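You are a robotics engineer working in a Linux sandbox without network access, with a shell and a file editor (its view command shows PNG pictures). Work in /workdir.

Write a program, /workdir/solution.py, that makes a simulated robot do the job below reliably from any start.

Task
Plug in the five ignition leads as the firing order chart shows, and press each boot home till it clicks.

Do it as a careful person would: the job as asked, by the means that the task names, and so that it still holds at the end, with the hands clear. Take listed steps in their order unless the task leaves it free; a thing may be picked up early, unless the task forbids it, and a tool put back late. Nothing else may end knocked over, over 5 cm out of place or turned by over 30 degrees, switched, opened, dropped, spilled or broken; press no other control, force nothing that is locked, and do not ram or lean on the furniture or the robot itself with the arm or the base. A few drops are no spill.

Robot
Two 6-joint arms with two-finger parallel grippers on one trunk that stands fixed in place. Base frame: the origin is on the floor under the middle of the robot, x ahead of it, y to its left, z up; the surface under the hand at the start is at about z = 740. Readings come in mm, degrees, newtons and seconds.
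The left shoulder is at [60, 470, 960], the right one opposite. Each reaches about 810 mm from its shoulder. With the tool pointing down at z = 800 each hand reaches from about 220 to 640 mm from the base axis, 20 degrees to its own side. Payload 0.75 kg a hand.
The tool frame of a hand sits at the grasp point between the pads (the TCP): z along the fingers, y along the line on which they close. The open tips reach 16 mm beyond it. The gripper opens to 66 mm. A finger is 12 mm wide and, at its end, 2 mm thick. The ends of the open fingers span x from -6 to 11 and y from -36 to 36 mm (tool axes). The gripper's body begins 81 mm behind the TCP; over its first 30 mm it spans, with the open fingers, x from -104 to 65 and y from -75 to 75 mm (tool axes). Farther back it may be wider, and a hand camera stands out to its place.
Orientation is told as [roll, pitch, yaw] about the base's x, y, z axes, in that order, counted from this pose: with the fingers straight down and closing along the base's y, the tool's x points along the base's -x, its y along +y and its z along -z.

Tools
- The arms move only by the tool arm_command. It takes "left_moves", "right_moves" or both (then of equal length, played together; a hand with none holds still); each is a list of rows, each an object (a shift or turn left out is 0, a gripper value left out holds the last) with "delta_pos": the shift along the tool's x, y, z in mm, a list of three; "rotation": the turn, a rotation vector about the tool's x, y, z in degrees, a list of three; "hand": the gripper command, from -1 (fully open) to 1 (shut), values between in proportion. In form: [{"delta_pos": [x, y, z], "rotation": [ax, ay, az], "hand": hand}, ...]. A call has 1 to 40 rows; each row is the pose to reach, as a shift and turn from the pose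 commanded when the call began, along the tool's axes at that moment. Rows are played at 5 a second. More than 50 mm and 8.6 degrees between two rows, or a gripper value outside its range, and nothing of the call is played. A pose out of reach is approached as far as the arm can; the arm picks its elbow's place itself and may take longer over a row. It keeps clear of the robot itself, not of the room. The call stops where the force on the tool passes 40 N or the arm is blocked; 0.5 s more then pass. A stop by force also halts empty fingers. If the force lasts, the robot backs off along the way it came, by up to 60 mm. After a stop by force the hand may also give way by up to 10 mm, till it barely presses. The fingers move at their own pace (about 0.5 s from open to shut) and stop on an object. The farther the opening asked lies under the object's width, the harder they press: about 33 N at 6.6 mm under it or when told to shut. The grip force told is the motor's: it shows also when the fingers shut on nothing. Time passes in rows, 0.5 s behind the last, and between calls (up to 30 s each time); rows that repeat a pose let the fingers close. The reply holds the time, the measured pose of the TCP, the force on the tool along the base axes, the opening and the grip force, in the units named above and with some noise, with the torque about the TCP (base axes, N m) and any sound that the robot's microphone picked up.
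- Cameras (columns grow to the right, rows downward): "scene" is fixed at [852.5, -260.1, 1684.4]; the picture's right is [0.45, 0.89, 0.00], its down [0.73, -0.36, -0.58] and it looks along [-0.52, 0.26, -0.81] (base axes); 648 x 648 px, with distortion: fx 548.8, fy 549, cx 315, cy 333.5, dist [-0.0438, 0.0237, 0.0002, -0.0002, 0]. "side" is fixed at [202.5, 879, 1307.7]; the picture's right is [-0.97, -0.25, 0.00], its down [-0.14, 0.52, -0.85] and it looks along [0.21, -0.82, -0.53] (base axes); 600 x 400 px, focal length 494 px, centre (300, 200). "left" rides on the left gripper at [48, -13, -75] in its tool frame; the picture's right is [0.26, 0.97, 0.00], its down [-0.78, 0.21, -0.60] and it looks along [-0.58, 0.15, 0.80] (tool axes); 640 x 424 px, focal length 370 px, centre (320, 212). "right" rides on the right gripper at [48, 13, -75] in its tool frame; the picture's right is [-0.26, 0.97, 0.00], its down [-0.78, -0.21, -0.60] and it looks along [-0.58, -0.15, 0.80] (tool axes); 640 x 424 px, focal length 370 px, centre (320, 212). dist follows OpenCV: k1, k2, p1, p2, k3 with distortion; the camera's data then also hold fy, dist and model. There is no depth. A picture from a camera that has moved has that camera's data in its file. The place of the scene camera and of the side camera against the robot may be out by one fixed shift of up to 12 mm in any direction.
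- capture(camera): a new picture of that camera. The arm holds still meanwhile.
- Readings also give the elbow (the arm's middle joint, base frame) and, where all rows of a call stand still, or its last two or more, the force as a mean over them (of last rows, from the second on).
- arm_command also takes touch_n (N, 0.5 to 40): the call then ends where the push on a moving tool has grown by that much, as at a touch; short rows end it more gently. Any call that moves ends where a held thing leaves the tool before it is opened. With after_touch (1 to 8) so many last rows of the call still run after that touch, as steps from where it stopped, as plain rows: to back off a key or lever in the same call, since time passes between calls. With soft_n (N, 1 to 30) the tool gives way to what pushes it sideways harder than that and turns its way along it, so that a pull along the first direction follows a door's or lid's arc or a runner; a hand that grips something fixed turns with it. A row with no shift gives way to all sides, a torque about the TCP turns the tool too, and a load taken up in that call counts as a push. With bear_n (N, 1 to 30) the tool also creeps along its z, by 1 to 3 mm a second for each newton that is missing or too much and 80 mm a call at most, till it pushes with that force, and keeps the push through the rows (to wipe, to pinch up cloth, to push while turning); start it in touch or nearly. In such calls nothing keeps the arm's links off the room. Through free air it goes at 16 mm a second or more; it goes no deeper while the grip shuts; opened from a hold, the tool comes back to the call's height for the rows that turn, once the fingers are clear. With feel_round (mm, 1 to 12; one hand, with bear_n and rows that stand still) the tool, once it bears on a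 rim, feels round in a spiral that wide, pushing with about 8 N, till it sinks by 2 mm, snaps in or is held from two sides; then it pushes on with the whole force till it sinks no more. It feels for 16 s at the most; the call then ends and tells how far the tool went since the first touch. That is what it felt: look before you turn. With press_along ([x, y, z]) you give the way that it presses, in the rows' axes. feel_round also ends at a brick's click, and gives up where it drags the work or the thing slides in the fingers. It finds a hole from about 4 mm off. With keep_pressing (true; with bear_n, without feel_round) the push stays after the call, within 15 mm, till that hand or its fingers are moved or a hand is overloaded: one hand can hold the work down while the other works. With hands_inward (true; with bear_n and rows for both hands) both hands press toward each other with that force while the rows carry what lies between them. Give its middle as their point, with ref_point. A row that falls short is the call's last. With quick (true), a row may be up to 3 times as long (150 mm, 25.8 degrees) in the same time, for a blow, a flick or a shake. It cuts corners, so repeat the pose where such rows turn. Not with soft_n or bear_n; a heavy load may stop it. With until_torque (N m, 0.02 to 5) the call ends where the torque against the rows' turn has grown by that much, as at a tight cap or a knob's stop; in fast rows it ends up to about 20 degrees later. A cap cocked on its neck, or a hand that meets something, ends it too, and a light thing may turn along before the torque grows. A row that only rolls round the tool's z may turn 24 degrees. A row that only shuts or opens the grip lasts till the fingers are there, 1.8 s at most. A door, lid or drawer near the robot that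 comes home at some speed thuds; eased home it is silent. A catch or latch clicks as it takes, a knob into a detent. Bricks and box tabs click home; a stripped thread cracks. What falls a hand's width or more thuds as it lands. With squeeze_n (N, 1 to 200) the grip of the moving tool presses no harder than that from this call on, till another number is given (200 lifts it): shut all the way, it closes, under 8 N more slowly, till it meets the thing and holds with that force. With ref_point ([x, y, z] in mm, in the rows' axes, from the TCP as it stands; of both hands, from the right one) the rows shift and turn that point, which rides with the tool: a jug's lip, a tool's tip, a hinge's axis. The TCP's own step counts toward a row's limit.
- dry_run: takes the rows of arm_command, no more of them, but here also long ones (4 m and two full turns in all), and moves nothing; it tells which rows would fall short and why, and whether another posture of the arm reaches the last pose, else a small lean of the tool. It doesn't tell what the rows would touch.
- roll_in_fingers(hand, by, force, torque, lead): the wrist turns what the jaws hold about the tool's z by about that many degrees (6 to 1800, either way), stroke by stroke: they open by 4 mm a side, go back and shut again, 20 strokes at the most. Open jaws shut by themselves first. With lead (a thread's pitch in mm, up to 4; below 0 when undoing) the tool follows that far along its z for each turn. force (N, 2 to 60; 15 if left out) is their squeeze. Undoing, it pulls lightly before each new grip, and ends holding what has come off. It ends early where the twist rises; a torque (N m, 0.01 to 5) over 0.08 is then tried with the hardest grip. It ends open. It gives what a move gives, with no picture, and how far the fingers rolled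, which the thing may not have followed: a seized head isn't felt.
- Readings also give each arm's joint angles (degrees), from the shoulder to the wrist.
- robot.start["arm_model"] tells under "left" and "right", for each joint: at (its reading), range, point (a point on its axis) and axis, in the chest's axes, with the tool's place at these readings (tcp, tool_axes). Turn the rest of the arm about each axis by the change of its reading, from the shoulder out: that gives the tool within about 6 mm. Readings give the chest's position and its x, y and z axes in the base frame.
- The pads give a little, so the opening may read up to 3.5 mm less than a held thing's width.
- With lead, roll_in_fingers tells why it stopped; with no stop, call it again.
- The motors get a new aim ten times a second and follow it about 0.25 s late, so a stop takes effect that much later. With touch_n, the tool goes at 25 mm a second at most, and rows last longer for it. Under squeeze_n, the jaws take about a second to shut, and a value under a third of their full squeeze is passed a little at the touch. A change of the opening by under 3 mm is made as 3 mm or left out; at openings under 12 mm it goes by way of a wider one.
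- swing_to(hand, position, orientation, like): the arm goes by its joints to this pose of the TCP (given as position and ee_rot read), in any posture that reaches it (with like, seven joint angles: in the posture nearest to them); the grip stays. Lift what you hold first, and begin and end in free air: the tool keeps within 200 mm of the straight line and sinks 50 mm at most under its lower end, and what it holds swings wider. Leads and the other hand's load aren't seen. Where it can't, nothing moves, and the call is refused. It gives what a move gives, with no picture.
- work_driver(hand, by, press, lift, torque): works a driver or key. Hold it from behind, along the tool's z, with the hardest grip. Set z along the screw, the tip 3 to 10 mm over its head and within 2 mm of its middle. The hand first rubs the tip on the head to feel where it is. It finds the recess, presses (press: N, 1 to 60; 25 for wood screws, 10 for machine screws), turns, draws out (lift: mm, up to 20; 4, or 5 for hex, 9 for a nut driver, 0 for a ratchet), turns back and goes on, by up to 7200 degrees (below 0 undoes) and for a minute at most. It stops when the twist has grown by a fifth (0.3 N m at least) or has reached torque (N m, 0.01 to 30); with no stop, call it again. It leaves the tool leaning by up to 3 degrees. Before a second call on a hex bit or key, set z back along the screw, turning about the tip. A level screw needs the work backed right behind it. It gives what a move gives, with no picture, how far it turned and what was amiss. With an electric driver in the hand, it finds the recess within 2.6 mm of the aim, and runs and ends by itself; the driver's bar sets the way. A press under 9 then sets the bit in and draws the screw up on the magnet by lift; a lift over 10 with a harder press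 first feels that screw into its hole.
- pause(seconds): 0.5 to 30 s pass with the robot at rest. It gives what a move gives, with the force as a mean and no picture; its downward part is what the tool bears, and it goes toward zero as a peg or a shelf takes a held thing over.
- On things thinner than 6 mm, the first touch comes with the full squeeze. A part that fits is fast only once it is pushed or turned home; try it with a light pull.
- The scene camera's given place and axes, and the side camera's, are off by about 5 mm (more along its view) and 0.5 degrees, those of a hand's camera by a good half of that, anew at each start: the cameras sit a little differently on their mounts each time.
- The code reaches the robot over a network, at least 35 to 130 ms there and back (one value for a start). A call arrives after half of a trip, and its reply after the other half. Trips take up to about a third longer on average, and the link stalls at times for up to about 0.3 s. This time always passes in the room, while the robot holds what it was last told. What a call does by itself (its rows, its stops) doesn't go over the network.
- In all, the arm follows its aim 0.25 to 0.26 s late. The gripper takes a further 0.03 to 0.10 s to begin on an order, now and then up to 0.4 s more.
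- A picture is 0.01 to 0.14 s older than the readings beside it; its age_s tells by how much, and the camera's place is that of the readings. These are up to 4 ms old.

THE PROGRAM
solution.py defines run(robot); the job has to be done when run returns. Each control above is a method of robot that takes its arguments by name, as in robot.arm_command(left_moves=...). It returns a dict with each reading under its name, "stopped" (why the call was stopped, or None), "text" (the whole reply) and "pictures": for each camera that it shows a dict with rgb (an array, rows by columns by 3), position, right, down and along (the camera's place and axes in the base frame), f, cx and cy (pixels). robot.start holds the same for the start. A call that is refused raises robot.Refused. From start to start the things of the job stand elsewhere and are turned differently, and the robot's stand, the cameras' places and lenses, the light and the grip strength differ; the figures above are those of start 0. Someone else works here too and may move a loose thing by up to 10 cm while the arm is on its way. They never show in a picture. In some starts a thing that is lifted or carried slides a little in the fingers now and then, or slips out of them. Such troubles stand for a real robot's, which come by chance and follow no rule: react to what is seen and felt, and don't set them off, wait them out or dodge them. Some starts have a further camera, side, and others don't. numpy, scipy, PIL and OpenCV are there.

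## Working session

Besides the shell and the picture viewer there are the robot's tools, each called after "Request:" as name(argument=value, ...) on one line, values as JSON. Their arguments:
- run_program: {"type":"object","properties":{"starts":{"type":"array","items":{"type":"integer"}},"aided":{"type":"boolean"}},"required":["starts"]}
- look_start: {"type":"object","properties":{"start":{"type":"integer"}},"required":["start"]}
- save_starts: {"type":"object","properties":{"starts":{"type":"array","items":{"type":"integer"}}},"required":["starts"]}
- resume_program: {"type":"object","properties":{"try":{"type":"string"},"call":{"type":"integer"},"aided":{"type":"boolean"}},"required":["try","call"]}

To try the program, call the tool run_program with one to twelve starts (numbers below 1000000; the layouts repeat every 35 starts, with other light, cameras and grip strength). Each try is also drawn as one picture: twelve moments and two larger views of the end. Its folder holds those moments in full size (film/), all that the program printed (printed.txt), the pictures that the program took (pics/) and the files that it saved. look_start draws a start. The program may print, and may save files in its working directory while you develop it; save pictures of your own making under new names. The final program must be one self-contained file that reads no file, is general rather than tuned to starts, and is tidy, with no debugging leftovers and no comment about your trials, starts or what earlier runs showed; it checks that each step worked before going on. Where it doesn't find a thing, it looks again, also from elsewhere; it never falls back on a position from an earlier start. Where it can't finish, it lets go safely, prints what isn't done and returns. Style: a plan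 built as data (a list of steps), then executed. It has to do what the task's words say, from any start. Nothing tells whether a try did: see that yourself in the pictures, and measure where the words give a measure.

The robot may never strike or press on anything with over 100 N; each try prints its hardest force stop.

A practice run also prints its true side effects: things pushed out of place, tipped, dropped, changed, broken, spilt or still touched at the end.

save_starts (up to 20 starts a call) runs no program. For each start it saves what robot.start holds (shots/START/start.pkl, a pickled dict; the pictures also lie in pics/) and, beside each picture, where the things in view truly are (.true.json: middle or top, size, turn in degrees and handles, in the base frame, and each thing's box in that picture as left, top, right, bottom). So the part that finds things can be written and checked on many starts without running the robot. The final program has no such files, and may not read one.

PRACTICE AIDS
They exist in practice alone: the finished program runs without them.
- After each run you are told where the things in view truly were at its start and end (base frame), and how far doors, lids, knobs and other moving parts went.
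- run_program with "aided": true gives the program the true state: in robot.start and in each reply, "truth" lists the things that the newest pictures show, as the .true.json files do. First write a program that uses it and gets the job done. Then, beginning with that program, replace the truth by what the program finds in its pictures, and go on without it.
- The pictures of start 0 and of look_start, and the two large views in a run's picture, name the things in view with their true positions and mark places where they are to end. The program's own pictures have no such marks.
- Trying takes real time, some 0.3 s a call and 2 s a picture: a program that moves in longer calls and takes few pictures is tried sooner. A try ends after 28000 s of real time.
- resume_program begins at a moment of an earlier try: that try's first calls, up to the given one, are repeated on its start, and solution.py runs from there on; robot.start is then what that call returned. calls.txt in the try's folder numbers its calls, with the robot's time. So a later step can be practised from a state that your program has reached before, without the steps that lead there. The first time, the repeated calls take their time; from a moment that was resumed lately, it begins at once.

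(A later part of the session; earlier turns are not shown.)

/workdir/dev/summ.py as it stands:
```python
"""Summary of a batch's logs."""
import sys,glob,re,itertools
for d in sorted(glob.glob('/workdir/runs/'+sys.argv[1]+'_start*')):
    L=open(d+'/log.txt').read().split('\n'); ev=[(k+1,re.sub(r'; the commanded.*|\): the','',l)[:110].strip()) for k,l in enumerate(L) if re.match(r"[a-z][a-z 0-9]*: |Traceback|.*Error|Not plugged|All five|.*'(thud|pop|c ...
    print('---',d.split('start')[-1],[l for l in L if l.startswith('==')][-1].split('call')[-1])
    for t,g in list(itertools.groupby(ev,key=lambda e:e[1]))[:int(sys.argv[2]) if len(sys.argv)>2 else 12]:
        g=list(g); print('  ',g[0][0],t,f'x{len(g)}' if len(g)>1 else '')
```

```bash
cd /workdir; sed -n 1,340p src/f_job.py
```

```text
# -------------------------------------------------------------------- the job

# heading (toward the arm's own side), lean, camera distance
BEARING_VIEWS = ((-45, 5, 290), (-100, 5, 250), (-90, 40, 260), (-45, 30, 215), (5, 45, 235), (25, 5, 230),
                 (-30, -25, 220))
# Where the cameras look for loose boots: beside the engine, in front of it and farther out.
BESIDE = {"left": [(-50, 210), (-50, 340), (-50, 460)], "right": [(-50, -330), (-50, -460), (-50, -580)]}
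IN_FRONT = {"left": [(-130, 100), (-140, 270), (-130, -30)], "right": [(-130, -200), (-140, -390), (-130, -70)]}
FARTHER = {"left": [(110, 280), (110, 420), (20, 30)], "right": [(110, -400), (110, -540), (20, -130)]}
SEARCH = {colour: {name: first[name] + second[name] + FARTHER[name] for name in FARTHER}
          for colour, first, second in (("red", BESIDE, IN_FRONT), ("black", IN_FRONT, BESIDE))}
# About where the other boot hangs when this one is held: ahead of, left of and above the hand.
HANG = {LONG: (90, 0, -215), SHORT: (105, 0, -305), BLACK: (180, 0, -175)}
# Views of a hanging boot: heading (toward the other hand), lean, distance, how far off the boot may be.
WIDE_VIEWS = ((80, 40, 320, 150), (105, 40, 320, 150), (55, 40, 320, 150), (80, 25, 420, 200))
NEAR_VIEWS = ((60, 42, 220, 60), (105, 42, 220, 60), (82, 58, 220, 60), (125, 35, 220, 60), (40, 35, 220, 60))


def find_engine(pictures):
    """The base frame's pose in the engine's frame, from the fixed cameras."""
    found = [seek_engine_on_table(pictures[name]) for name in ("scene", "side") if name in pictures]
    found = sorted((pair for pair in found if pair[1].share > 0.3 and pair[1].count > 150), key=lambda pair: -pair[1].count)
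    if not found:
        return None
    place = np.mean([T for T, _ in found if norm(T[:2, 3] - found[0][0][:2, 3]) < 50], axis=0)
    return inverse(pose(turn(Z * heading_of(place[:3, 0])), [*place[:2, 3], TABLE_Z]))


def free_flanks(view, boot, frame):
    """How far from a lying boot's axis there is nothing but table, on its narrower side."""
    offsets = np.arange(boot.radius + 2, 25)
    points = np.array([[[side * u, 0, h] for side in (1, -1) for h in range(-22, 0, 3)] for u in offsets])
    pixels = view.project(apply(frame, points))
    taken = (view.sample(pixels, view.colours["red"]) > 0.5) & view.shows(pixels)
    return offsets[np.argmax(np.r_[taken.sum(1)[:-1] > 1, True])]


class Grasp(namedtuple("Grasp", "angle roll bite opening")):
    """A way to take a boot: its angle to the fingers, the hand's roll about it, its depth in the jaws, their opening."""

    @property
    def hold(self):
        return hold_for(self.angle, self.bite)

    def tool(self, frame, back=0):
        """The tool's pose at a boot with this frame, or this far short of it."""
        return frame @ nudge([0, 0, self.roll, 0, 0, 0]) @ shifted(inverse(self.hold), back * Y)

    def unlike(self, other):
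        return np.abs(np.subtract(self, other)) @ [1, 0.5, 4, 0.3]


Side = namedtuple("Side", "rating frame grasp")


class Job:
    def __init__(self, robot):
        self.robot, self.random = robot, np.random.default_rng(0)
        self.arms, self.order, self.lead, self.seated, self.ends = [], [], None, {}, {}
        self.empty, self.failed, self.joins = Counter(), [], 0

    @property
    def done(self):
        return [lead for lead in LEADS if all(socket in self.seated for socket in lead.sockets)]

    # Getting about

    @property
    def solids(self):
        return [solid for socket, end in self.seated.items() for solid in seated_solids(end.boot, socket)]

    @property
    def anchor(self):
        """Where a lead that is plugged in at one end is fast."""
        sockets = self.lead.sockets if self.lead else ()
        return next((SOCKETS[socket] + 60 * Z for socket in sockets if socket in self.seated), None)

    def room(self, arms, cables=()):
        return Room(arms, self.solids, [*map(arch_of, self.done), *cables], self.anchor, self.lead and self.lead.length)

    def travel(self, arms, choices, cables=(), tries=120):
        """Go through free air to the first choice (a goal for each arm) that can be reached; gives it, or None."""
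        room = self.room(arms, cables)
        for goals in choices:
            route = room.route(goals, self.random, tries)
            if route:
                for arm in arms:
                    arm.way_out = None
                move(arms, route)
                for arm in arms:
                    if not arm.in_step:
                        arm.swing(arm.aim)
                return goals
        return None

    def try_to_go(self, arm, goals, cables=(), tries=120):
        reached = self.travel([arm], ([goal] for goal in goals), cables, tries)
        return reached and reached[0]

    def go(self, arm, goals, cables=()):
        goal = self.try_to_go(arm, goals, cables)
        if goal is None:
            raise Trouble(f"the {arm.name} arm finds no free way")
        return goal

    @staticmethod
    def parking(arm):
        return pose(DOWN, apply(arm.base, arm.links.points[1]) + [270, -40 * arm.side, 70])

    def park(self, arm):
        if norm(arm.tool[:3, 3] - self.parking(arm)[:3, 3]) > 80:
            self.go(arm, [shifted(self.parking(arm), Z * up) for up in (0, 50)])

    def clear_hands(self):
        """Open each hand that holds no boot, draw it back the way it came and park it."""
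        for arm in self.arms:
            if not arm.boot:
                if not arm.opening:
                    arm.grip(RELEASE)
                if arm.way_out is not None:
                    way_out, arm.way_out = arm.way_out, None
                    arm.move(way_out)
                self.park(arm)

    # Getting ready

    def find_bearings(self):
        pictures = self.robot.start["pictures"]
        base = find_engine(pictures)
        if base is None:
            base = find_engine(self.robot.capture(camera="scene")["pictures"])
        if base is None:
            raise Trouble("the engine is not to be seen")
        self.arms = [Arm(self.robot, name, base) for name in ("left", "right")]
        self.arms[0].other, self.arms[1].other = self.arms[::-1]
        for arm in self.arms:
            arm.swing(arm.posture(self.parking(arm)))

    def calibrate(self, side):
        """Look at the engine from several sides to learn an arm's errors."""
        arm, target, hues = self.arms[side], np.array([30, (10, -95)[side], 65]), []
        for heading, lean, distance in BEARING_VIEWS:
            goals = (arm.aimed(leaning(arm.side * heading, lean + more), target, distance) for more in range(0, 45, 5))
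            if self.try_to_go(arm, (goal for goal in goals if goal[2, 3] > 150), tries=12) is not None:
                arm.rest()
                if not arm.sightings:
                    arm.measure_mount()
                view = arm.look()
                fit = fit_engine(view, view.pose, (6, 4, 3, 2)) if len(arm.sightings) > 3 else seek_engine_from_hand(view)
                note("cal", arm.name, heading, lean, gap(view.pose, fit.pose), round(fit.count), round(fit.share, 2))
                if fit.share > 0.33 and fit.count > 70:
                    arm.learn(fit)
                    view.pose = fit.pose
                    hues.append(view.table_hues())
        self.park(arm)
        if len(arm.sightings) < 4:
            raise Trouble(f"the {arm.name} hand's camera does not find the engine")
        arm.tan = np.median(np.concatenate(hues), axis=0)

    def choose_order(self):
        self.order = [(lead, ends) for lead, ends in arrange(self.arms, LEADS, []) if ends]
        note("order", [[(e.arm.name, e.socket, e.heading, e.angle) for e in ends] for _, ends in self.order])

    # Picking a lead up

    def spot(self, view, boot, ways, near=None, within=np.inf):
        """Loose boots in a picture."""
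        def allowed(points):
            close = norm(points - near) < within if near is not None else True
            return close & (points[:, 2] > -15) & ~hidden(points + 2 * Z, view.eye, ENGINE.solids + self.solids)

        return [sighting for sighting in spot_boots(view, boot, ways, allowed)
                if least_distance(ENGINE.solids + self.solids, sighting.middle[None]) > 0]

    def spot_again(self, view, boot, frame, within):
        """The best sighting of a boot that was seen about here before."""
        place, found = apply(frame, -10 * Z), [sight_boot(view, boot, frame, [6, 10, 1, 8, 8, 8], 5)]
        if found[0].score < 0.7:
            found += self.spot(view, boot, ANY_WAY, place, within)
        best = max(found, key=lambda s: s.score - norm(s.middle - place) / within / 3)
        note("refind", gap(frame, best.pose), [round(float(s.score), 2) for s in found])
        return best

    def survey(self, arm, target):
        """Look down on a part of the table; gives None if the arm cannot."""
        out = heading_of(np.subtract(target, apply(arm.base, arm.links.points[1])[:2]))
        goals = (arm.aimed(leaning(out * share, lean), [*target, 5], distance, 10)
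                 for distance in (380, 450) for lean in (-22, -10, 0, 10, 25) for share in (0.3, 1))
        self.park(arm.other)
        arm.opening = OPEN
        return None if self.try_to_go(arm, goals, tries=30) is None else arm.look()

    def grasps(self, end, frame, liked):
        """The ways to take a boot that lies on something, those most like the given one first."""
        arm, middle = end.arm, apply(frame, -10 * Z)
        room, solids, floor = self.room([arm]), self.solids + [arm.slab], min(0, middle[2] - end.boot.radius)
        choices = product({*(end.angle + np.array([0, 3, 7, 12, 20])), 80, 90},
                          {side * roll for side in (1, -1) for roll in (0, 8, 12, 16, 20, 25, 30, 40, 50, 75)},
                          (BITE, 6.5, 5, 3.8, 2.8), {liked.opening, 2 * end.boot.radius + 5.5})
        tried, cramped = set(), []
        for grasp in sorted((Grasp(*choice) for choice in choices), key=liked.unlike):
            key = grasp._replace(bite=0)
            if key in tried:
                continue
            tool, above = grasp.tool(frame), grasp.tool(frame, 75)
            hand = apply(tool, hand_points(2 * round(grasp.opening / 2), arm.side))
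            if furniture_distance(hand, floor) > 0.4:
                tried.add(key)
                if min(furniture_distance(hand[norm(hand - tool[:3, 3]) > 45], floor), least_distance(solids, hand)) > 6:
                    ease, path = arm.follow([above, tool], arm.posture(above))
                    if ease > 0 and room.margins(path[:1]).min() > -15:
                        resting, moving = (arm.slab_gap(arm.command_for(path[-1], way), grasp.opening)
                                           for way in (0, np.sign(path[-1] - path[-2])))
                        if min(resting, moving) > 2:
                            yield grasp
                        elif resting > 0:
                            cramped.append((-min(resting, moving), grasp))
        yield from (grasp for _, grasp in sorted(cramped))

    def failures_at(self, place):
        return sum(norm(place - other) < 20 for other in self.failed)

    def merit(self, end, view, sighting):
        """How good a boot is to pick up (0 to 1)."""
        best = Grasp(end.angle, 0, BITE, 28)
        grasp = next(self.grasps(end, sighting.pose, best), None)
        if grasp is None:
            return 0
        return (ramp(sighting.score, 0, 0.55) * (0.3 + 0.7 * ramp(free_flanks(view, end.boot, sighting.pose), 11, 18))
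                * (1 - 0.6 * ramp(best.unlike(grasp), 0, 45)) * 0.4 ** self.failures_at(sighting.middle))

    def choose_boot(self, ends):
        """Look over the table for a handy boot; failing one, for any of this kind of lead that a hand can take."""
        colour, rated, views = ends[0].boot.colour, [(0, None, None)], []

        def rate(end, view, ways, worth):
            found = [(worth * self.merit(end, view, sighting), end, sighting) for sighting in self.spot(view, end.boot, ways)]
            note("survey", end.arm.name, end.boot.pin, [(round(m, 2), round(s.score, 2), s.middle) for m, _, s in found])
            rated.extend(found)
            rated.sort(key=lambda choice: -choice[0])
            return bool(found)

        places = [(end, place) for places in zip(*(SEARCH[colour][end.arm.name] for end in ends[::-1]))
                  for end, place in zip(ends[::-1], places)]
        for k, (end, place) in enumerate(sorted(places, key=lambda choice: self.empty[colour, choice[1]])):
            view = self.survey(end.arm, place)
            self.empty[colour, place] += view is None or not rate(end, view, LYING, 1)
            views += [(end.arm, view)] if view else []
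            if rated[0][0] > max(0.9 - 0.12 * k, 0.15):
                return rated[0][1:]
        for (arm, view), end in product(views, ends):
            rate(end._replace(arm=arm), view, ANY_WAY, 0.8 if end.arm is arm else 0.4)
        if rated[0][1] is None:
            raise Trouble(f"no {colour} boot lies within reach")
        return rated[0][1:]

    def fetch(self, lead, ends):
        """Pick up a lead of this kind; one that only the wrong hand can take is laid down elsewhere first."""
        self.lead = lead
        for _ in range(3):
            end, sighting = self.choose_boot(ends)
            try:
                self.pick(end, sighting.pose)
            except Trouble:
                self.failed.append(sighting.middle)
                raise
            if any(end.arm is right.arm and end.boot is right.boot for right in ends):
                self.ends[end.arm] = next(right for right in ends if right.arm is end.arm)
                return
            self.let_go(end.arm)
        raise Trouble("the lead does not come to lie handy")

    def pick(self, end, frame):
        """Pick a lead up by this boot."""
        arm, boot, grasp = end.arm, end.boot, Grasp(end.angle, 0, BITE, 34)
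        self.park(arm.other)
        for height, within in ((75, 60), (28, 20), (0, 0)):
            grasp = next(self.grasps(end, frame, grasp._replace(bite=BITE)), None)
            if grasp is None:
                raise Trouble("there is no room to take the boot")
            arm.opening = 34 if height == 75 else grasp.opening
            if height == 75 or norm(gap(arm.tool, grasp.tool(frame))[:3]) > 20:
                self.go(arm, [grasp.tool(frame, 75)])
            arm.way_out = grasp.tool(frame, 75)
            if height < 75:
                arm.settle(grasp.tool(frame, height), 1.5 if height or grasp.bite > 5 else 0.7)
            if height:
                view = arm.look()
                seen = self.spot_again(view, boot, frame, within)
                if seen.score < 0.3:
                    raise Trouble("the boot is no longer where it was")
                frame = boot_pose(seen.pose[:3, 3], seen.pose[:3, 2])
            if height == 75:
                grasp = Grasp(end.angle, 0, BITE, np.clip(2 * free_flanks(view, boot, frame) - 7, 2 * boot.radius + 5.5, 34))
        note("grasp", grasp)
        self.close(end, grasp.hold)
        arm.move(arm.way_out)

    def close(self, end, hold):
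        arm, opening = end.arm, end.arm.opening
        arm.grip(0)
        note("width", arm.width)
        if not 2 * end.boot.radius - 4.5 < arm.width < 2 * end.boot.radius + 1.5:
            arm.grip(opening)
            raise Trouble(f"the {arm.name} hand did not close on the boot alone")
        arm.boot, arm.hold, self.ends[arm], self.joins = end.boot, hold, end, 0

    def measure_hold(self, arm):
        """See how the boot sits in the fingers; gives the picture, or None if the boot is not made out."""
        view, boot, frame = arm.look(), arm.boot, arm.tool @ arm.hold
        guesses = np.array([frame @ nudge([pivot, 0, 0, 0, bite, slide]) for pivot in range(-40, 41, 8)
                            for bite in range(-9, 10, 3) for slide in range(-18, 19, 3)])
        scores = likeness(view, boot, guesses[:, :3, 3], guesses[:, :3, 2])
        fits = [fit_boot(view, boot, guess, [5, 2, 1, 1, 2.5, 4]) for guess in [frame, *guesses[np.argsort(-scores)[:5]]]]
        best = fit_boot(view, boot, max(fits, key=lambda fit: fit.count).pose, [5, 2, 1, 1, 2.5, 4], 1)
        note("hold", arm.name, gap(frame, best.pose), round(best.share, 2), [round(f.count) for f in fits], arm.width)
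        if best.share < 0.33 or arm.width < 2 * boot.radius - 5.5:
            return None
        arm.hold = squared_hold(inverse(arm.tool) @ best.pose)
        return view

    def let_go(self, arm):
        """Lay the held boot down, beside the engine or as near the table as its cable allows, and open the hand."""
        anchor = arm.other.tool[:3, 3] if arm.other.boot else self.anchor
        if anchor is None:
            self.lift(arm)
            self.empty.clear()
            lean, heading = min(angle_between(arm.hold[:3, 2], Z) - 90, 0), 10 * arm.side
            over = self.try_to_go(arm, (pose(leaning(heading, 15), [x, 335 * arm.side - 65, 380]) for x in (-50, -10)))
            goals = [] if over is None else [pose(leaning(heading, lean * share), [*over[:2, 3], 28]) for share in (0.7, 0)]
        else:
            goals = [pose(leaning(-arm.side * heading, 15), [self.meeting(arm)[0], anchor[1] + arm.side * out, up])
                     for up in (45, 90, 140, 190) for out in (170, 120, 220) for heading in (30, 60)]
        self.try_to_go(arm, goals, tries=20)
        note("let go", arm.tool[:3, 3])
        arm.grip(OPEN - 16)
        arm.way_out = arm.tool @ nudge([0, 0, 0, 0, 0, -50])
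        self.clear_hands()

    # Taking the other end
```

```bash
cd /workdir; sed -n 341,670p src/f_job.py; cat src/z_dev.py
```

```text
    @staticmethod
    def meeting(holder):
        """Where the second hand takes a boot that hangs from this one."""
        return np.array([-120, holder.base[1, 3] + 20 * holder.side, 135])

    def lift(self, arm):
        """Raise the held lead till it hangs free."""
        if arm.tool[2, 3] < 300:
            self.try_to_go(arm, (shifted(arm.tool, Z * up) for up in (290, 220, 150)), tries=1)
            self.try_to_go(arm, (pose(leaning(facing(arm.tool), lean), [*arm.tool[:2, 3], 380]) for lean in (15, 30, 45)))

    def shake(self, arm):
        """Tip the hand every way, so that a boot that is caught on it drops free."""
        start = shifted(arm.tool, 50 * Z)
        for tip in (-50 * Y, 65 * X, -65 * X, 50 * Y):
            self.try_to_go(arm, (pose(start[:3, :3] @ turn(share * tip), start[:3, 3]) for share in (1, 0.7, 0.4)), tries=1)

    def present(self, arm, lean):
        """Hold the lead up so that its other boot hangs about at the meeting place."""
        lean += max(angle_between(arm.hold[:3, 2], Z) - 60, 0)
        self.go(arm, (pose(leaning(heading, lean + more), self.meeting(arm) - turn(Z * heading) @ HANG[arm.boot])
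                      for more in (0, 10, 20) for heading in -arm.side * np.array([55, 70, 85])))
        arm.rest(1)

    def hanging_cable(self, holder, boot, frame):
        return cable_between((holder.boot, holder.tool @ holder.hold), (boot, frame), self.lead.length)

    def sight_hanging(self, arm, boot, place, views, enough):
        """Look at a hanging boot from side after side, till two sightings agree or one scores enough."""
        cable, seen = self.hanging_cable(arm.other, boot, standing(place)), []
        for heading, lean, distance, within in views:
            goals = [arm.aimed(leaning(-arm.side * heading, lean + more), place, distance, 10) for more in (0, 10, -10)]
            goals = [T for T in goals if cKDTree(cable).query(apply(T, hand_points(66, arm.side)))[0].min() > 45]
            if self.try_to_go(arm, goals, [cable], tries=40) is not None:
                found = [s for s in self.spot(arm.look(), boot, HANGING, place, within) if s.middle[2] > 35]
                note("hang", [(round(f.score, 2), f.middle, f.pose[:3, 2]) for f in found])
                pairs = [pair for pair in product(seen, found) if agree(*pair)]
                if pairs:
                    return list(max(pairs, key=lambda pair: pair[0].score + pair[1].score))
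                seen = sorted(seen + found, key=lambda sighting: -sighting.score)
                if seen and seen[0].score > enough:
                    break
        return seen[:1]

    def sides_to_take(self, end, frame, cable, held):
        """Rate the ways to take a boot that hangs by this cable from a hand with the pose held; the best come first."""
        arm, first = end.arm, max(end.angle, 53)
        room, holding, rated = self.room([arm, arm.other]), arm.other.posture(held), []
        for roll in range(0, 360, 10) if holding is not None else ():
            rolled = frame @ nudge([0, 0, roll, 0, 0, 0])
            for angle in range(first, 62 if end.boot is LONG else 72, 7):
                grasp = Grasp(angle, 0, BITE + 1.5, 50)
                # The gripper's body would push a cable aside that bows toward it.
                rubs = sum(least_distance([MOTOR, RAIL], apply(inverse(grasp.tool(rolled, back)), cable)) < 5
                           for back in range(-10, 71, 5))
                before, tool = grasp.tool(rolled, 70), grasp.tool(rolled)
                ease, path = arm.follow([before, tool], arm.posture(before)) if rubs < 6 else (-1, [])
                if ease > 0:
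                    fixed, arches, holder, _, apart, _ = np.min([room.margins([path[k], holding]) for k in (0, -1)], 0)
                    behind = (tool - held)[:3, 3] @ turn(Z * facing(tool)) @ X  # how far the holder stands behind
                    spare = min(ease / 25, min(fixed, holder, apart) / 25 + 0.6, 1)
                    flaws = (0.13 * rubs + (angle - first) / (25 if end.boot is LONG else 60) + 0.5 * ramp(behind, 30, 130)
                             + 0.5 * ramp(-arches, 0, 35) + abs(facing(tool) + 75 * arm.side) / 400)
                    rated += [Side(spare - flaws, rolled, grasp)] * int(spare > 0)
                if not rubs:
                    break
        rated.sort(key=lambda side: -side.rating)
        note("sides", round(facing(held)), [(round(o[0], 2), round(heading_of(-o[1][:3, 1])), o[2].angle) for o in rated[:3]])
        return rated

    def bring_round(self, end):
        """Have the other hand shift and turn the lead till its hanging boot is handy; gives sightings and sides."""
        arm, holder, meeting = end.arm, end.arm.other, self.meeting(end.arm.other)
        sightings = self.sight_hanging(arm, end.boot, meeting, WIDE_VIEWS, 0.45)
        for attempt in range(5):
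            if not sightings:
                raise Trouble("the hanging boot is not to be seen")
            frame, cable, held = crossed(sightings), trace_cable(sightings), holder.tool
            sure, place, rated = attempt and len(sightings) == 2, apply(frame, -10 * Z), []
            sides = self.sides_to_take(end, frame, cable, held) if sure else []
            now = sides[0].rating if sides else -1
            note("hang offset", turn(-Z * facing(held)) @ (place - held[:3, 3]))
            for yaw in (0, 25, -25, 50, -50, 75, -75, 100, -100):
                if now > 0.7 or rated and rated[-1][0] > 0.8:
                    break
                motion = pose(turn(Z * yaw), meeting - turn(Z * yaw) @ place)
                rated += [(side.rating - abs(yaw) / 600, motion @ held)
                          for side in self.sides_to_take(end, motion @ frame, apply(motion, cable), motion @ held)[:1]]
            best = max([now] + [rating for rating, _ in rated])
            if now > max(best - 0.1 * attempt, 0.1):
                return sightings, cable, sides[:6]
            if sure and best <= 0.1:
                break
            self.try_to_go(holder, [goal for _, goal in sorted(rated, key=lambda choice: -choice[0])], tries=30)
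            holder.rest(1.5)
            sightings = self.sight_hanging(arm, end.boot, apply(holder.tool @ inverse(held), place), NEAR_VIEWS, np.inf)
        raise Trouble("the hanging boot does not come handy")

    def take(self, end):
        """Take the boot that hangs from the other hand."""
        arm, boot = end.arm, end.boot
        arm.opening = OPEN
        sightings, cable, sides = self.bring_round(end)
        goals, frame = [side.grasp.tool(side.frame, 70) for side in sides], sides[0].frame
        arm.opening = sides[0].grasp.opening
        arm.way_out = self.go(arm, goals, [cable, self.hanging_cable(arm.other, boot, frame), apply(frame, [boot.tip])])
        _, frame, grasp = next(side for side, goal in zip(sides, goals) if goal is arm.way_out)
        for back in (30, 0):
            near = self.spot_again(arm.look(), boot, frame, 25)
            if near.score > 0.7 and norm(near.middle - apply(frame, -10 * Z)) > 4:
                sightings = [near]
            elif near.score > 0.4:
                sightings.append(near)
            seen = crossed(sightings)
            frame = boot_pose(seen[:3, 3], seen[:3, 2], frame[:3, 1])
            arm.settle(grasp.tool(frame, back), 1.5)
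        for _ in range(2):
            near = self.spot_again(arm.look(), boot, frame, 25)
            if near.score < 0.4 or gap(frame, near.pose)[4] > -3.5:
                break
            # The gripper's motor has met the cable and pushes the boot away.
            grasp = grasp._replace(angle=grasp.angle + 4)
            arm.settle(grasp.tool(frame), 1.5)
        self.close(end, grasp.hold)
        arm.way_out = None

    def join(self, ends):
        """Get the lead's other end into the free hand."""
        held, free = sorted(ends, key=lambda end: not end.arm.boot)
        self.joins += 1
        if self.joins > 3:
            self.let_go(held.arm)
            raise Trouble("the lead has to be picked up anew")
        self.lift(held.arm)
        if self.joins > 1:
            self.shake(held.arm)
        self.present(held.arm, (15, -15, 35)[self.joins - 1])
        self.take(free)

    # Plugging in

    def ways_in(self, end):
        """The best ways to plug in a boot as the hand now holds it; lets go if there is none."""
        arm, ways = end.arm, []
        steepest = 77 if arm.other.boot else 180  # a boot that the other hand can hold up again is not kept askew
        if self.measure_hold(arm) and bite_of(arm.hold) > 2.5 and angle_between(arm.hold[:3, 2], Z) < steepest:
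            for stop_short in (0, 20) if end.boot is LONG else (0,):
                ways = ways or ranked((Way(end._replace(heading=end.heading + more, stop_short=stop_short), arm.hold)
                                       for more in (0, 4, -4, 8, -8, 16, -16, 30, -30)), self.done)
        note("ways", end.socket, [(w.end.heading, w.end.stop_short, round(w.rating(self.done), 2)) for w in ways[:3]],
             angle_between(arm.hold[:3, 2], Z), bite_of(arm.hold), inverse(arm.hold)[2, 3])
        if not ways:
            self.let_go(arm)
            raise Trouble(f"the boot sat badly in the {arm.name} hand")
        return sorted(ways, key=lambda way: abs(way.end.heading - end.heading) / 60 - way.rating(self.done))[:3]

    def approach(self, ends):
        """Bring the held boots near their sockets."""
        ends = sorted(ends, key=lambda end: -end.arm.tool[2, 3])
        arms = [end.arm for end in ends]
        for ways in zip(*((ways * 3)[:3] for ways in map(self.ways_in, ends))):
            if self.travel(arms, [[socket_poses(way.end, way.end.arm.hold)[0] for way in ways]], tries=300):
                self.ends.update({way.end.arm: way.end for way in ways})
                return
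        if len(arms) == 2:
            self.let_go(arms[0])
        raise Trouble("the boots cannot be brought to their sockets")

    def sight_socket(self, end):
        """From just over the socket: the tool's pose with the boot home, and the shift in the engine's place."""
        arm, boot, before = end.arm, end.boot, end.arm.hold
        arm.settle(socket_poses(end, arm.hold)[1], 2)
        view = self.measure_hold(arm)
        if view is None or (np.abs(gap(before, arm.hold)) > [4, 4, 90, 4, 4, 4]).any():
            raise Trouble(f"the boot has slid in the {arm.name} hand")
        frame = arm.tool @ arm.hold
        view.cover(apply(frame, boot.outline(apply(inverse(frame), view.eye))[0]), 3)
        fit = fit_engine(view, view.pose, (8, 5, 3, 2, 2), 5)
        shift = apply(view.pose @ inverse(fit.pose), SOCKETS[end.socket]) - SOCKETS[end.socket]
        note("engine", gap(view.pose, fit.pose), round(fit.count), round(fit.share, 2), shift)
        return shift if fit.share > 0.25 and fit.count > 25 and norm(shift) < 6 else np.zeros(3)

    def press(self, end, mouth):
        """Push the boot in at this place till it clicks or goes no deeper; gives where its tip has got to."""
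        arm, boot, tip = end.arm, end.boot, apply(end.arm.hold, end.boot.tip)
        over = standing(mouth + Z * boot.pin, end.heading) @ inverse(arm.hold)
        if apply(arm.tool, tip)[2] > mouth[2]:
            arm.settle(shifted(over, 4 * Z), 0.7, tip)
        force, depth = 1, (mouth - apply(arm.tool, tip))[2]
        while "snap" not in arm.heard:
            if force > 42 or force > 9 and depth < 0.6 or force > 17 and depth < 2.5:
                break
            if end.stop_short and depth > boot.pin - end.stop_short - 3:
                return self.press(self.regrip(end, mouth - Z * depth), mouth)
            arm.push(shifted(over, -Z * min(depth + 4, boot.pin + 1)), tip, -force * Z)
            before, depth = depth, (mouth - apply(arm.tool, tip))[2]
            note(f"   push {force}", apply(arm.tool, tip) - mouth, arm.force)
            force += 4 * (depth < before + 1.5)
        return apply(arm.tool, tip)

    def regrip(self, askew, tip):
        """Take a boot that stands half way in its socket anew, as it was planned to be held."""
        end = next(end for _, ends in self.order for end in ends if end.socket == askew.socket)
        hold = hold_for(end.angle, BITE)
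        end.arm.grip(RELEASE)
        end.arm.way_out = end.arm.tool @ nudge([0, 0, 0, 0, 0, -50])
        end.arm.settle(standing(tip + Z * end.boot.pin, end.heading) @ inverse(hold), 1)
        self.close(end, hold)
        return end

    def plug(self, arm):
        """Plug in the boot that this hand holds; after a miss, try the likeliest place that is left."""
        end, misses = self.ends[arm], []
        ahead, socket = turn(Z * end.heading), SOCKETS[end.socket]
        offsets = np.mgrid[-6:6.1:0.5, -4:4.1:0.5, 0:1].reshape(3, -1).T
        offsets = offsets[np.argsort(norm(offsets * [1, 1.4, 0]))] @ ahead.T
        arm.heard = ""
        try:
            for _ in range(8):
                mouth = socket + self.sight_socket(end) - 1.0 * ahead[:, 0]
                offset = next((c for c in offsets if all(norm((c - miss)[:2]) > 2.2 for miss in misses)), offsets[0])
                stop = self.press(end, mouth + offset) - mouth
                note("pressed", end.socket, offset, stop, ahead.T @ stop, arm.heard)
                if "snap" in arm.heard:
                    return
                if stop[2] < -7:
                    raise Trouble(f"the boot does not click in {end.socket}")
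                arm.move(shifted(arm.tool, Z * (8 - stop[2])))
                misses.append(stop)
            raise Trouble(f"the boot does not find {end.socket}")
        finally:
            self.withdraw(self.ends[arm])

    def withdraw(self, end):
        """Leave a boot that has clicked home; lift one that has not."""
        arm = end.arm
        if "snap" in arm.heard:
            self.seated[end.socket] = end
            arm.boot, arm.way_out = None, shifted(arm.tool, 45 * turn(Z * end.heading) @ -X + 25 * Z)
            arm.play([arm.command_for(arm.q)] * 2)
            self.clear_hands()
        else:
            height = apply(arm.tool @ arm.hold, end.boot.tip)[2] - SOCKETS[end.socket][2]
            arm.move(shifted(arm.tool, Z * max(0, 25 - height)))

    def unplug(self, end):
        """Draw a boot out again, so that its lead can be held up anew."""
        arm, hold = end.arm, hold_for(end.angle, BITE)
        _, _, home, outside = socket_poses(end, hold)
        arm.opening = RELEASE
        arm.way_out = self.go(arm, [outside])
        arm.settle(home, 1.5)
        self.close(end, hold)
        arm.heard, start = "", arm.tool
        try:
            for force in range(4, 38, 3):
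                arm.push(shifted(start, 2 * Z), apply(hold, end.boot.tip), force * Z)
                if "pop" in arm.heard or arm.tool[2, 3] > start[2, 3] + 10:
                    break
        finally:
            if "pop" in arm.heard:
                del self.seated[end.socket]
            else:
                arm.boot = None
        if not arm.boot:
            raise Trouble(f"the boot does not come out of {end.socket}")
        arm.move(shifted(start, Z * (end.boot.pin + 45)))
        self.try_to_go(arm, (shifted(start, Z * up) for up in (460, 390, 320)))

    # The plan

    def steps_for(self, lead, ends):
        """The steps that are left for one lead, as things stand."""
        loose = [end for end in ends if end.socket not in self.seated]
        held = [end for end in loose if end.arm.boot and lead is self.lead]
        steps = []
        if len(loose) == 1 and not held:
            steps.append((self.unplug, next(self.seated[end.socket] for end in ends if end not in loose)))
            loose = ends
        elif not held:
            steps.append((self.fetch, lead, ends))
        if len(held) < len(loose):
            steps.append((self.join, ends))
        steps += [(self.approach, loose)] + [(self.plug, end.arm) for end in loose]
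        return [Step(lead.name, step[0], step[1:]) for step in steps]

    def plan(self, given_up):
        """All the steps that are left."""
        steps = [Step("the hands", self.clear_hands, ())]
        steps += [Step("the hands", self.let_go, (arm,)) for arm in self.arms if arm.boot and self.lead.name in given_up]
        for lead, ends in self.order:
            if lead not in self.done and lead.name not in given_up:
                steps += self.steps_for(lead, ends)
        return steps


Step = namedtuple("Step", "topic action arguments")
PATIENCE = 12  # how often one topic may go wrong


def execute(steps):
    """Run steps in turn; gives the topic of one that went wrong, or None."""
    for step in steps:
        note("==", step.topic, step.action.__name__)
        try:
            step.action(*step.arguments)
        except Trouble as trouble:
            print(f"{step.topic}: {trouble}")
            return step.topic
    return None


def run(robot):
    job = Job(robot)
    preparation = [Step("the engine", job.find_bearings, ()), Step("the left arm", job.calibrate, (0,)),
                   Step("the right arm", job.calibrate, (1,)), Step("the order", job.choose_order, ())]
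    if all(any(execute([step]) is None for _ in range(3)) for step in preparation):
        setbacks = Counter()
        while setbacks["the hands"] < PATIENCE:
            topic = execute(job.plan([topic for topic in setbacks if setbacks[topic] >= PATIENCE]))
            if topic is None:
                break
            setbacks[topic] += 1
    missing = [socket for socket in SOCKETS if socket not in job.seated]
    print("Not plugged in: " + ", ".join(missing) if missing else "All five leads are plugged in.")




def note(*words):
    print(*words)
```

```bash
cd /workdir; sed -i 's/for t,g in list(itertools.groupby(ev,key=lambda e:e\[1\]))/for t,g in [(t,list(g)) for t,g in itertools.groupby(ev,key=lambda e:e[1])]/' dev/summ.py; python3 dev/summ.py 036 40; cat dev/dv.py; cat dev/devsol.py
```

```text
--- 37  517 t=836 cpu=84
   337 red lead 2: the boot has slid in the left hand 
   409 red lead 1: the boot has slid in the right hand 
   451 All five leads are plugged in. 
--- 39  410 t=746 cpu=92
   420 All five leads are plugged in. 
--- 43  479 t=864 cpu=88
   372 red lead 1: the boot sat badly in the right hand 
   446 All five leads are plugged in. 
--- 44  501 t=881 cpu=102
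   158 red lead 4: the boot has slid in the right hand 
   223 black lead: the boot has slid in the right hand 
   401 red lead 1: the boot sat badly in the right hand 
   464 All five leads are plugged in. 
--- 45  550 t=1046 cpu=132
   229 black lead: the boot sat badly in the left hand 
   297 red lead 2: the boot slipped out of the left hand 
   448 red lead 1: the right arm was stopped: out of reach x2
   537 red lead 1: the boot has slid in the left hand 
   564 All five leads are plugged in. 
--- 46  407 t=698 cpu=70
   387 All five leads are plugged in. 
--- 47  486 t=848 cpu=95
   436 All five leads are plugged in. 
--- 48  517 t=874 cpu=82
   270 black lead: the boot slipped out of the left hand 
   339 black lead: the boot has slid in the left hand 
   438 All five leads are plugged in. 
--- 49  447 t=801 cpu=82
   381 red lead 1: the boot has slid in the left hand 
   409 All five leads are plugged in. 
--- 50  978 t=2031 cpu=198
   105 red lead 3: the right arm was stopped: stopped in row 3 (right hand force on the tool passed its limit at 40 N 
   112 red lead 3: the boot slipped out of the right hand 
   118 [135 arm_command] {'heard': 'pop'} 
   130 red lead 3: the hanging boot is not to be seen 
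   136 [150 arm_command] {'stopped': 'stopped in row 12 (left hand held thing left the tool 
   137 red lead 3: the boot slipped out of the left hand 
   197 red lead 3: the boot has slid in the right hand x2
   213 red lead 3: the boot sat badly in the right hand 
   218 [247 arm_command] {'heard': 'pop'} 
   250 red lead 3: the hanging boot does not come handy x3
   330 red lead 3: the lead has to be picked up anew 
   417 red lead 3: the boot has slid in the right hand 
   423 [386 arm_command] {'heard': 'thud, thud'} 
   448 red lead 4: the left arm was stopped: stopped in row 3 (left hand held thing left the tool 
   633 red lead 2: the hanging boot is not to be seen x3
   674 red lead 2: the lead has to be picked up anew 
   695 [712 arm_command] {'stopped': 'stopped in row 7 (right hand held thing left the tool 
   696 red lead 2: the boot slipped out of the right hand 
   722 red lead 2: the hanging boot is not to be seen 
   729 [748 arm_command] {'stopped': 'stopped in row 20 (right hand held thing left the tool 
   730 red lead 2: the boot slipped out of the right hand 
   748 [770 arm_command] {'stopped': 'stopped in row 12 (right hand held thing left the tool 
   749 red lead 2: the boot slipped out of the right hand 
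   775 red lead 2: the hanging boot is not to be seen 
   782 [802 arm_command] {'stopped': 'stopped in row 20 (right hand held thing left the tool 
   783 red lead 2: the boot slipped out of the right hand 
   812 red lead 2: the hanging boot is not to be seen x2
   857 red lead 1: the hanging boot is not to be seen x3
   898 red lead 1: the lead has to be picked up anew 
   920 red lead 1: the hanging boot is not to be seen x3
   961 red lead 1: the lead has to be picked up anew 
   962 capped: time 
--- 51  546 t=984 cpu=115
   238 black lead: the boot has slid in the left hand 
   246 black lead: the boot sat badly in the left hand 
   251 [304 arm_command] {'heard': 'pop'} 
   427 red lead 1: the hanging boot is not to be seen 
   503 All five leads are plugged in. 
--- 55  566 t=1044 cpu=122
   40 red lead 3: the boot slipped out of the right hand 
   123 red lead 4: the boot slipped out of the right hand 
   267 black lead: the left hand did not close on the boot alone 
   384 red lead 2: the boot has slid in the right hand 
   491 red lead 1: the boot has slid in the left hand 
   517 All five leads are plugged in. 
"""Development helpers: logs, saved views and saved states."""
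import sol, rec, pickle, copy, time, traceback, io, sys, os, re
from sol import *
LOG={'n':0,'base':0}
def fmt(x):
    return re.sub(r'np\.float(?:64|32)\(([^)]*)\)',r'\1',re.sub(r'array\((\[[^)]*\])\)',r'\1',re.sub(r'(\d\.\d\d)\d+',r'\1',re.sub(r' +',' ',str(x)))))
def instrument(robot,base=0):
    out=sys.stdout; rec.tolog(); r=rec.Rec(robot); r.n=base; f=open('V.pk','wb'); look=Arm.look; LOG['r']=r; LOG['out']=out
    def look2(a):
        v=look(a); pickle.dump((LOG['n'],a.name,v.rgb,v.pose,a.tool,a.width,a.hold if a.boot else None,a.boot and tuple(a.boot),a.tan,v.focal,v.centre),f); f.flush()
        print(f'v{LOG["n"]}@{r.n}',end=' '); LOG['n']+=1; return v
    Arm.look=look2
    def note(*w):
        if w[0]=='==':
            if r.last.get('time',0)>1900 and w[2]=='clear_hands': raise Cap
            w+=(f'call {r.n} t={r.last.get("time",0):.0f} cpu={time.process_time():.0f}',)
            if LOG.get('job') and LOG['job'].arms: save(f's{r.n}',LOG['job'],quiet=True)
        print(*[fmt(x) for x in w])
    sol.note=note
    init=Job.__init__
    def init2(s,robot): init(s,robot); LOG['job']=s
    Job.__init__=init2
    return r
class P(pickle.Pickler):
    def persistent_id(s,o): return 'robot' if isinstance(o,rec.Rec) else None
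def save(name,*things,quiet=False):
    os.makedirs('st',exist_ok=True)
    with open('st/'+name+'.st','wb') as f: P(f).dump(things)
    if not quiet: print('saved',name,'call',LOG['r'].n)
def load(path,robot=None):
    class U(pickle.Unpickler):
        def persistent_load(s,i): return robot
    out=U(open(path,'rb')).load(); LOG['job']=out[0]; return out
def views(d):
    out=[]
    with open(d+'/V.pk','rb') as f:
        while True:
            try: out.append(pickle.load(f))
            except Exception: return out
def truth(r,tag=''):
    t=r.capture(camera='scene').get('truth') or []
    print(tag,[(x['name'].split()[0][0]+x['name'].split()[1][0],x['centre'],x.get('tilt')) for x in t if 'boot' in x['name']])
class Cap(BaseException): pass
def full(robot):
    robot=instrument(robot)
    try: sol.run(robot)
    except Cap: print('capped: time')
    except Exception: traceback.print_exc(file=sys.stdout); save('crash',LOG['job'])
def resume(robot,run,call):
    """Go on from a saved step."""
    robot=instrument(robot,call); job,=load(f'/workdir/runs/{run}/st/s{call}.st',robot)
    prep=sol.Job; sol.Job=lambda robot: job; ex=sol.execute
    sol.execute=lambda steps: None if steps[0].topic in('the engine','the left arm','the right arm') or (steps[0].topic=='the order' and job.order) else (setattr(sol,'Job',prep),ex(steps))[1]
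    try: sol.run(robot)
    except Exception: traceback.print_exc(file=sys.stdout); sol.Job=prep; save('crash',job)
import sys; sys.path.insert(0,'/workdir/dev')
from dv import *
def run(robot): full(robot)
```

```bash
cd /workdir; ls runs/036_start50; sed -n 20,140p runs/036_start50/log.txt | cut -c1-260
```

```text
V.pk
calls.txt
film
film.png
log.txt
pics
printed.txt
rec.pk
solution.py
st
v7@29 cal right -90 40 [-0.14 0.32 -0.28 0.89 -0.53 3.62] 360 0.57
route ['right'] 1 0 79.64
v8@32 cal right -45 30 [-0.04 0.05 0.08 0.34 0.64 0.37] 289 0.57
route ['right'] 1 0 107.27
v9@35 cal right 25 5 [ 0.28 -0.17 -0.14 0.24 1.53 0.15] 210 0.52
route ['right'] 1 0 78.04
v10@38 cal right -30 -25 [ 0.19 0.08 -0.02 -0.28 0.55 -0.23] 289 0.53
route ['right'] 1 0 125.88
== the order choose_order call 39 t=69 cpu=6
order [[('left', 'tower 3', -22.5, 55), ('right', 'well 3', 60.0, 49)], [('left', 'tower 4', -15.0, 60), ('right', 'well 4', 52.5, 49)], [('right', 'coil', 22.5, 60), ('left', 'centre tower', -22.5, 60)], [('right', 'tower 2', 37.5, 60), ('left', 'well 2', -75
== the hands clear_hands call 39 t=69 cpu=17
== red lead 3 fetch call 39 t=69 cpu=17
route ['right'] 1 0 51.55
v11@41 survey right 40 [(1.0, 1.0, [ -48.32, -429.55, 9.9 ]), (0.29, 0.69, [ -35.14, -282.66, 11.65])]
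route ['right'] 1 0 79.32
v12@43 refind [-0.96 -0.5 -0. 0.82 0.17 -0.33] [0.92]
v13@47 refind [-0.7 -0.06 -0. -0.03 -0.45 -0.06] [0.83]
grasp Grasp(angle=np.int64(49), roll=0, bite=7.5, opening=34.0)
width 16.4
== red lead 3 join call 50 t=96 cpu=17
route ['right'] 1 0 57.36
route ['right'] 1 0 71.13
route ['right'] 1 62 251.79
route ['left'] 1 0 112.42
v14@56 hang [(0.71, [-161.66, 15.7 , 117.35], [-0.2 , -0.25, -0.95])]
hang offset [ 102.54 59.67 -233.28]
sides 55 [(0.87, -76, 62), (0.85, -86, 62), (0.83, -9, 55)]
route ['right'] 1 29 119.02
route ['left'] 1 39 56.24
v15@60 hang [(0.99, [-118.26, -25.65, 125.41], [-0.2 , -0.25, -0.95])]
route ['left'] 1 39 86.67
v16@62 hang [(0.71, [-116.15, -27.03, 125.11], [-0.23, -0.23, -0.95])]
sides 55 [(1.0, -73, 55), (0.97, -83, 55), (0.83, -15, 55)]
hang offset [ 104. 58.87 -242.76]
route ['left'] 1 0 73.74
v17@64 refind [-0.22 0.05 -0. 0.46 0.01 0.06] [0.94]
v18@67 refind [ 0.41 0.42 -0. 0.62 -0.26 -0.38] [0.83]
v19@69 refind [ 0.29 -0.24 -0. 0.37 0.2 -0.37] [0.72]
width 15.2
== red lead 3 approach call 70 t=139 cpu=23
v20@71 hold right [-11.85 -0.14 0.01 -0.3 1.37 -0.06] 0.68 [77, 31, 33, 33, 69, 33] 16.4
ways well 3 [(60.0, 0, 0.45), (64.0, 0, 0.28)] 60.85 6.06 -17.69
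v21@72 hold left [-0.15 0.41 0.02 -0.14 -0.47 -0.63] 0.66 [60, 61, 27, 60, 61, 34] 15.2
ways tower 3 [(-22.5, 0, 0.89), (-26.5, 0, 0.89), (7.5, 0, 0.89)] 55.15 8.49 -18.84
route ['right', 'left'] 14 135 182.43
== red lead 3 plug call 73 t=147 cpu=25
v22@76 hold left [-0.55 -0.3 -0. 0.01 0.35 0.72] 0.63 [57, 57, 31, 17, 11, 15] 14.8
engine [-0.09 0.09 0.06 -0.2 -0.18 -0.68] 123 0.46 [ 0.59 -0.16 0.03]
 push 1 [-0.02 -0.17 -1.34] [0.45 0.04 3.28]
 push 1 [ 0.67 -0.59 -2.86] [-0.83 0.01 5.97]
 push 1 [ 0.69 -0.46 -3.55] [-1.96 2.35 7.17]
 push 5 [ 0.32 0.11 -4.9 ] [ 0.55 -0.27 6.4 ]
 push 9 [ 0.44 -0.11 -5.18] [0.13 0.12 7.86]
 push 13 [ 0.34 -0.3 -8.04] [ 3.11 -3.64 6.58]
 push 13 [ 0.6 -0.29 -8.86] [ 1.48 -2. 8.97]
 push 17 [ 0.6 -0.27 -9.83] [-0.13 2.54 11.69]
  [91 arm_command] {'heard': 'snap'}
 push 21 [ 0.37 -0.02 -14.5 ] [ 3.04 -1.43 11.55]
pressed tower 3 [0. 0. 0.] [ 0.37 -0.02 -14.5 ] [ 0.35 0.12 -14.5 ] snap
route ['left'] 1 0 146.95
== red lead 3 plug call 95 t=178 cpu=26
v23@97 hold right [-2.87 0.05 -0. 0.01 0.23 0.22] 0.72 [82, 32, 35, 26, 39, 79] 16.4
engine [-0.02 0.06 0.06 -0.31 -0.48 -0.07] 46 0.63 [-0.05 -0. 0.48]
 push 1 [ 1.1 -0.38 1.41] [-1.08 -0.67 2.17]
 push 1 [ 0.73 -0.68 -1.43] [-1.25 -0.98 3.08]
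 push 1 [ 0.67 -0.39 -2.39] [-6.27 -3.99 6.35]
 push 5 [ 1.81 0.88 -2.18] [-1.93 -2.41 7.82]
 push 9 [-0.51 -1.24 -8.78] [-0.59 -0.03 3.48]
 push 9 [ -0.49 -0.97 -14.05] [-0.7 0.39 5.03]
 push 9 [ -0.13 -0.88 -16.97] [-3.29 -1.74 7.37]
 push 9 [ -0.23 -0.99 -19.86] [-3.43 -1.94 7.25]
 push 9 [ -0.24 -0.92 -22.88] [-4.26 -1.66 6.28]
 push 9 [ 0.19 -0.53 -23.43] [-5.18 -4.08 9.34]
 push 13 [ 0.23 -0.37 -24. ] [-5.17 -3.67 8.79]
 push 17 [ 0.69 -0.04 -25.63] [-6.62 -4.65 14.25]
 push 17 [ 0.61 -0.13 -25.67] [-5.8 -3.77 14.1 ]
 push 21 [ 0.07 -0.53 -32.69] [ 1.12 1.67 10.6 ]
 push 21 [ 0.29 -0.37 -37.49] [-4.21 -2.44 15.9 ]
 push 21 [ 0.35 0.01 -37.9 ] [-5.41 -4.08 20.55]
 push 25 [ 0.34 -0.16 -38.06] [-6.8 -5.73 24.93]
 push 29 [ 0.38 -0.08 -38.22] [-6.72 -5.25 29.28]
 push 33 [ 0.31 -0.13 -38.42] [-7.71 -5.37 31.13]
 push 37 [ 0.41 -0.17 -38.54] [-7.33 -5.22 34.12]
  [120 arm_command] {'stopped': 'stopped in row 3 (right hand): the force on the tool passed its limit at 40 N (the readings are from after the stop); the commanded pose is now the measured one'}
  [121 arm_command] {'stopped': 'stopped in row 3 (right hand): the force on the tool passed its limit at 40 N (the readings are from after the stop); the commanded pose is now the measured one'}
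red lead 3: the right arm was stopped: stopped in row 3 (right hand): the force on the tool passed its limit at 40 N (the readings are from after the stop); the commanded pose is now the measured one
== the hands clear_hands call 121 t=210 cpu=26
== red lead 3 approach call 121 t=210 cpu=26
v24@122 hold right [ 4.96 1.85 0.01 0.44 -2.39 -0.1 ] 0.46 [51, 16, 20, 21, 19, 19] 16.4
ways well 3 [(60.0, 0, 0.51), (64.0, 0, 0.44)] 58.78 4.42 -18.37
route ['right'] 162 182 37.56
  [123 arm_command] {'stopped': 'stopped in row 3 (right hand): the force on the tool passed its limit at 41 N (the readings are from after the stop); the commanded pose is now the measured one'}
red lead 3: the boot slipped out of the right hand
== the hands clear_hands call 123 t=212 cpu=27
route ['right'] 1 0 159.25
== red lead 3 unplug call 126 t=219 cpu=27
route ['left'] 1 0 146.13
width 14.8
  [135 arm_command] {'heard': 'pop'}
route ['left'] 1 62 535.38
== red lead 3 join call 137 t=240 cpu=28
route ['left'] 1 0 70.68
route ['right'] 1 0 112.21
v25@141 hang []
route ['right'] 1 0 40.73
v26@143 hang []
route ['right'] 1 39 102.08
v27@145 hang []
route ['right'] 1 0 63.98
v28@147 hang []
red lead 3: the hanging boot is not to be seen
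== the hands clear_hands call 147 t=0 cpu=32
route ['right'] 1 0 103.94
== red lead 3 join call 148 t=268 cpu=32
route ['left'] 1 0 68.63
route ['left'] 1 0 107.35
  [150 arm_command] {'stopped': 'stopped in row 12 (left hand): the held thing left the tool; the commanded pose is now the measured one', 'heard': 'thud'}
red lead 3: the boot slipped out of the left hand
== the hands clear_hands call 150 t=275 cpu=32
route ['left'] 1 0 117.41
== red lead 3 fetch call 153 t=282 cpu=32
```

```bash
cd /workdir; cat dev/sv.py; cat dev/fr.py | head -30; ls runs/036_start50/film | head -20
```

```text
import sys; from dv import *; from util import sheet
d='/workdir/runs/'+sys.argv[1]; V=views(d); k=float(sys.argv[3]) if len(sys.argv)>3 else .7
idx=eval('np.r_['+sys.argv[2]+']')
ims=[]
for i in idx:
    im=cv2.resize(V[i][2],None,fx=k,fy=k,interpolation=cv2.INTER_AREA); cv2.putText(im,str(V[i][0]),(4,18),0,.6,(255,255,0),2); ims.append(im)
sheet(ims,min(len(ims),max(2,int(2.3/k))),'a')
import sys,re; sys.path.insert(0,'/workdir/dev')
from sol import *
import rec
def weight(L,q):
    T,P,A=L.chain(q)
    C=[(P[1]*.3+P[2]*.7,.8,1),((P[2]+P[3])/2,.32,2),((P[3]+P[4])/2,.41,3),((P[4]+P[5])/2,.12,4),(T[:3,3]+T[:3,:3]@[-12,0,-100],.62,5)]
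    return np.array([sum(np.cross(c-P[j],[0,0,-9.81e-3*m])@A[j] for c,m,l in C if l>=j) for j in range(6)])
for st in (0,1,5,20):
    d=f'/workdir/runs/007_start{st}'; s0=rec.load(d)[0][2]
    for h in('left','right'):
        L=Linkage(s0['arm_model'][h],pose(np.array(s0['chest axes']).T,s0['chest position']))
        D=np.array([[float(x) for x in re.findall(r'-?\d+\.?\d*',l)] for l in open(d+'/log.txt') if l.startswith(h)]).reshape(-1,4,6)
        if len(D)<10: continue
        G=np.array([weight(L,q) for q in D[:,0]]); print(st,h,len(D))
        for j in range(6):
            s=D[:,1,j]; A=np.c_[G[:,j],s,s*np.abs(G[:,j])]; y=D[:,2,j]
            c=np.linalg.lstsq(A,y,rcond=1e-5)[0]; m=np.abs(D[:,3]-D[:,2]).sum(1)>0
            print('  ',j,c.round(3),'res',(y-A@c).std().round(2),'G',G[:,j].min().round(1),G[:,j].max().round(1),'creep',((D[m,2,j]-D[m,3,j])*s[m]).mean().round(2))
00_0s.png
01_59s.png
02_115s.png
03_184s.png
04_291s.png
05_456s.png
06_746s.png
07_930s.png
08_1146s.png
09_1412s.png
10_1740s.png
11_2047s.png
```

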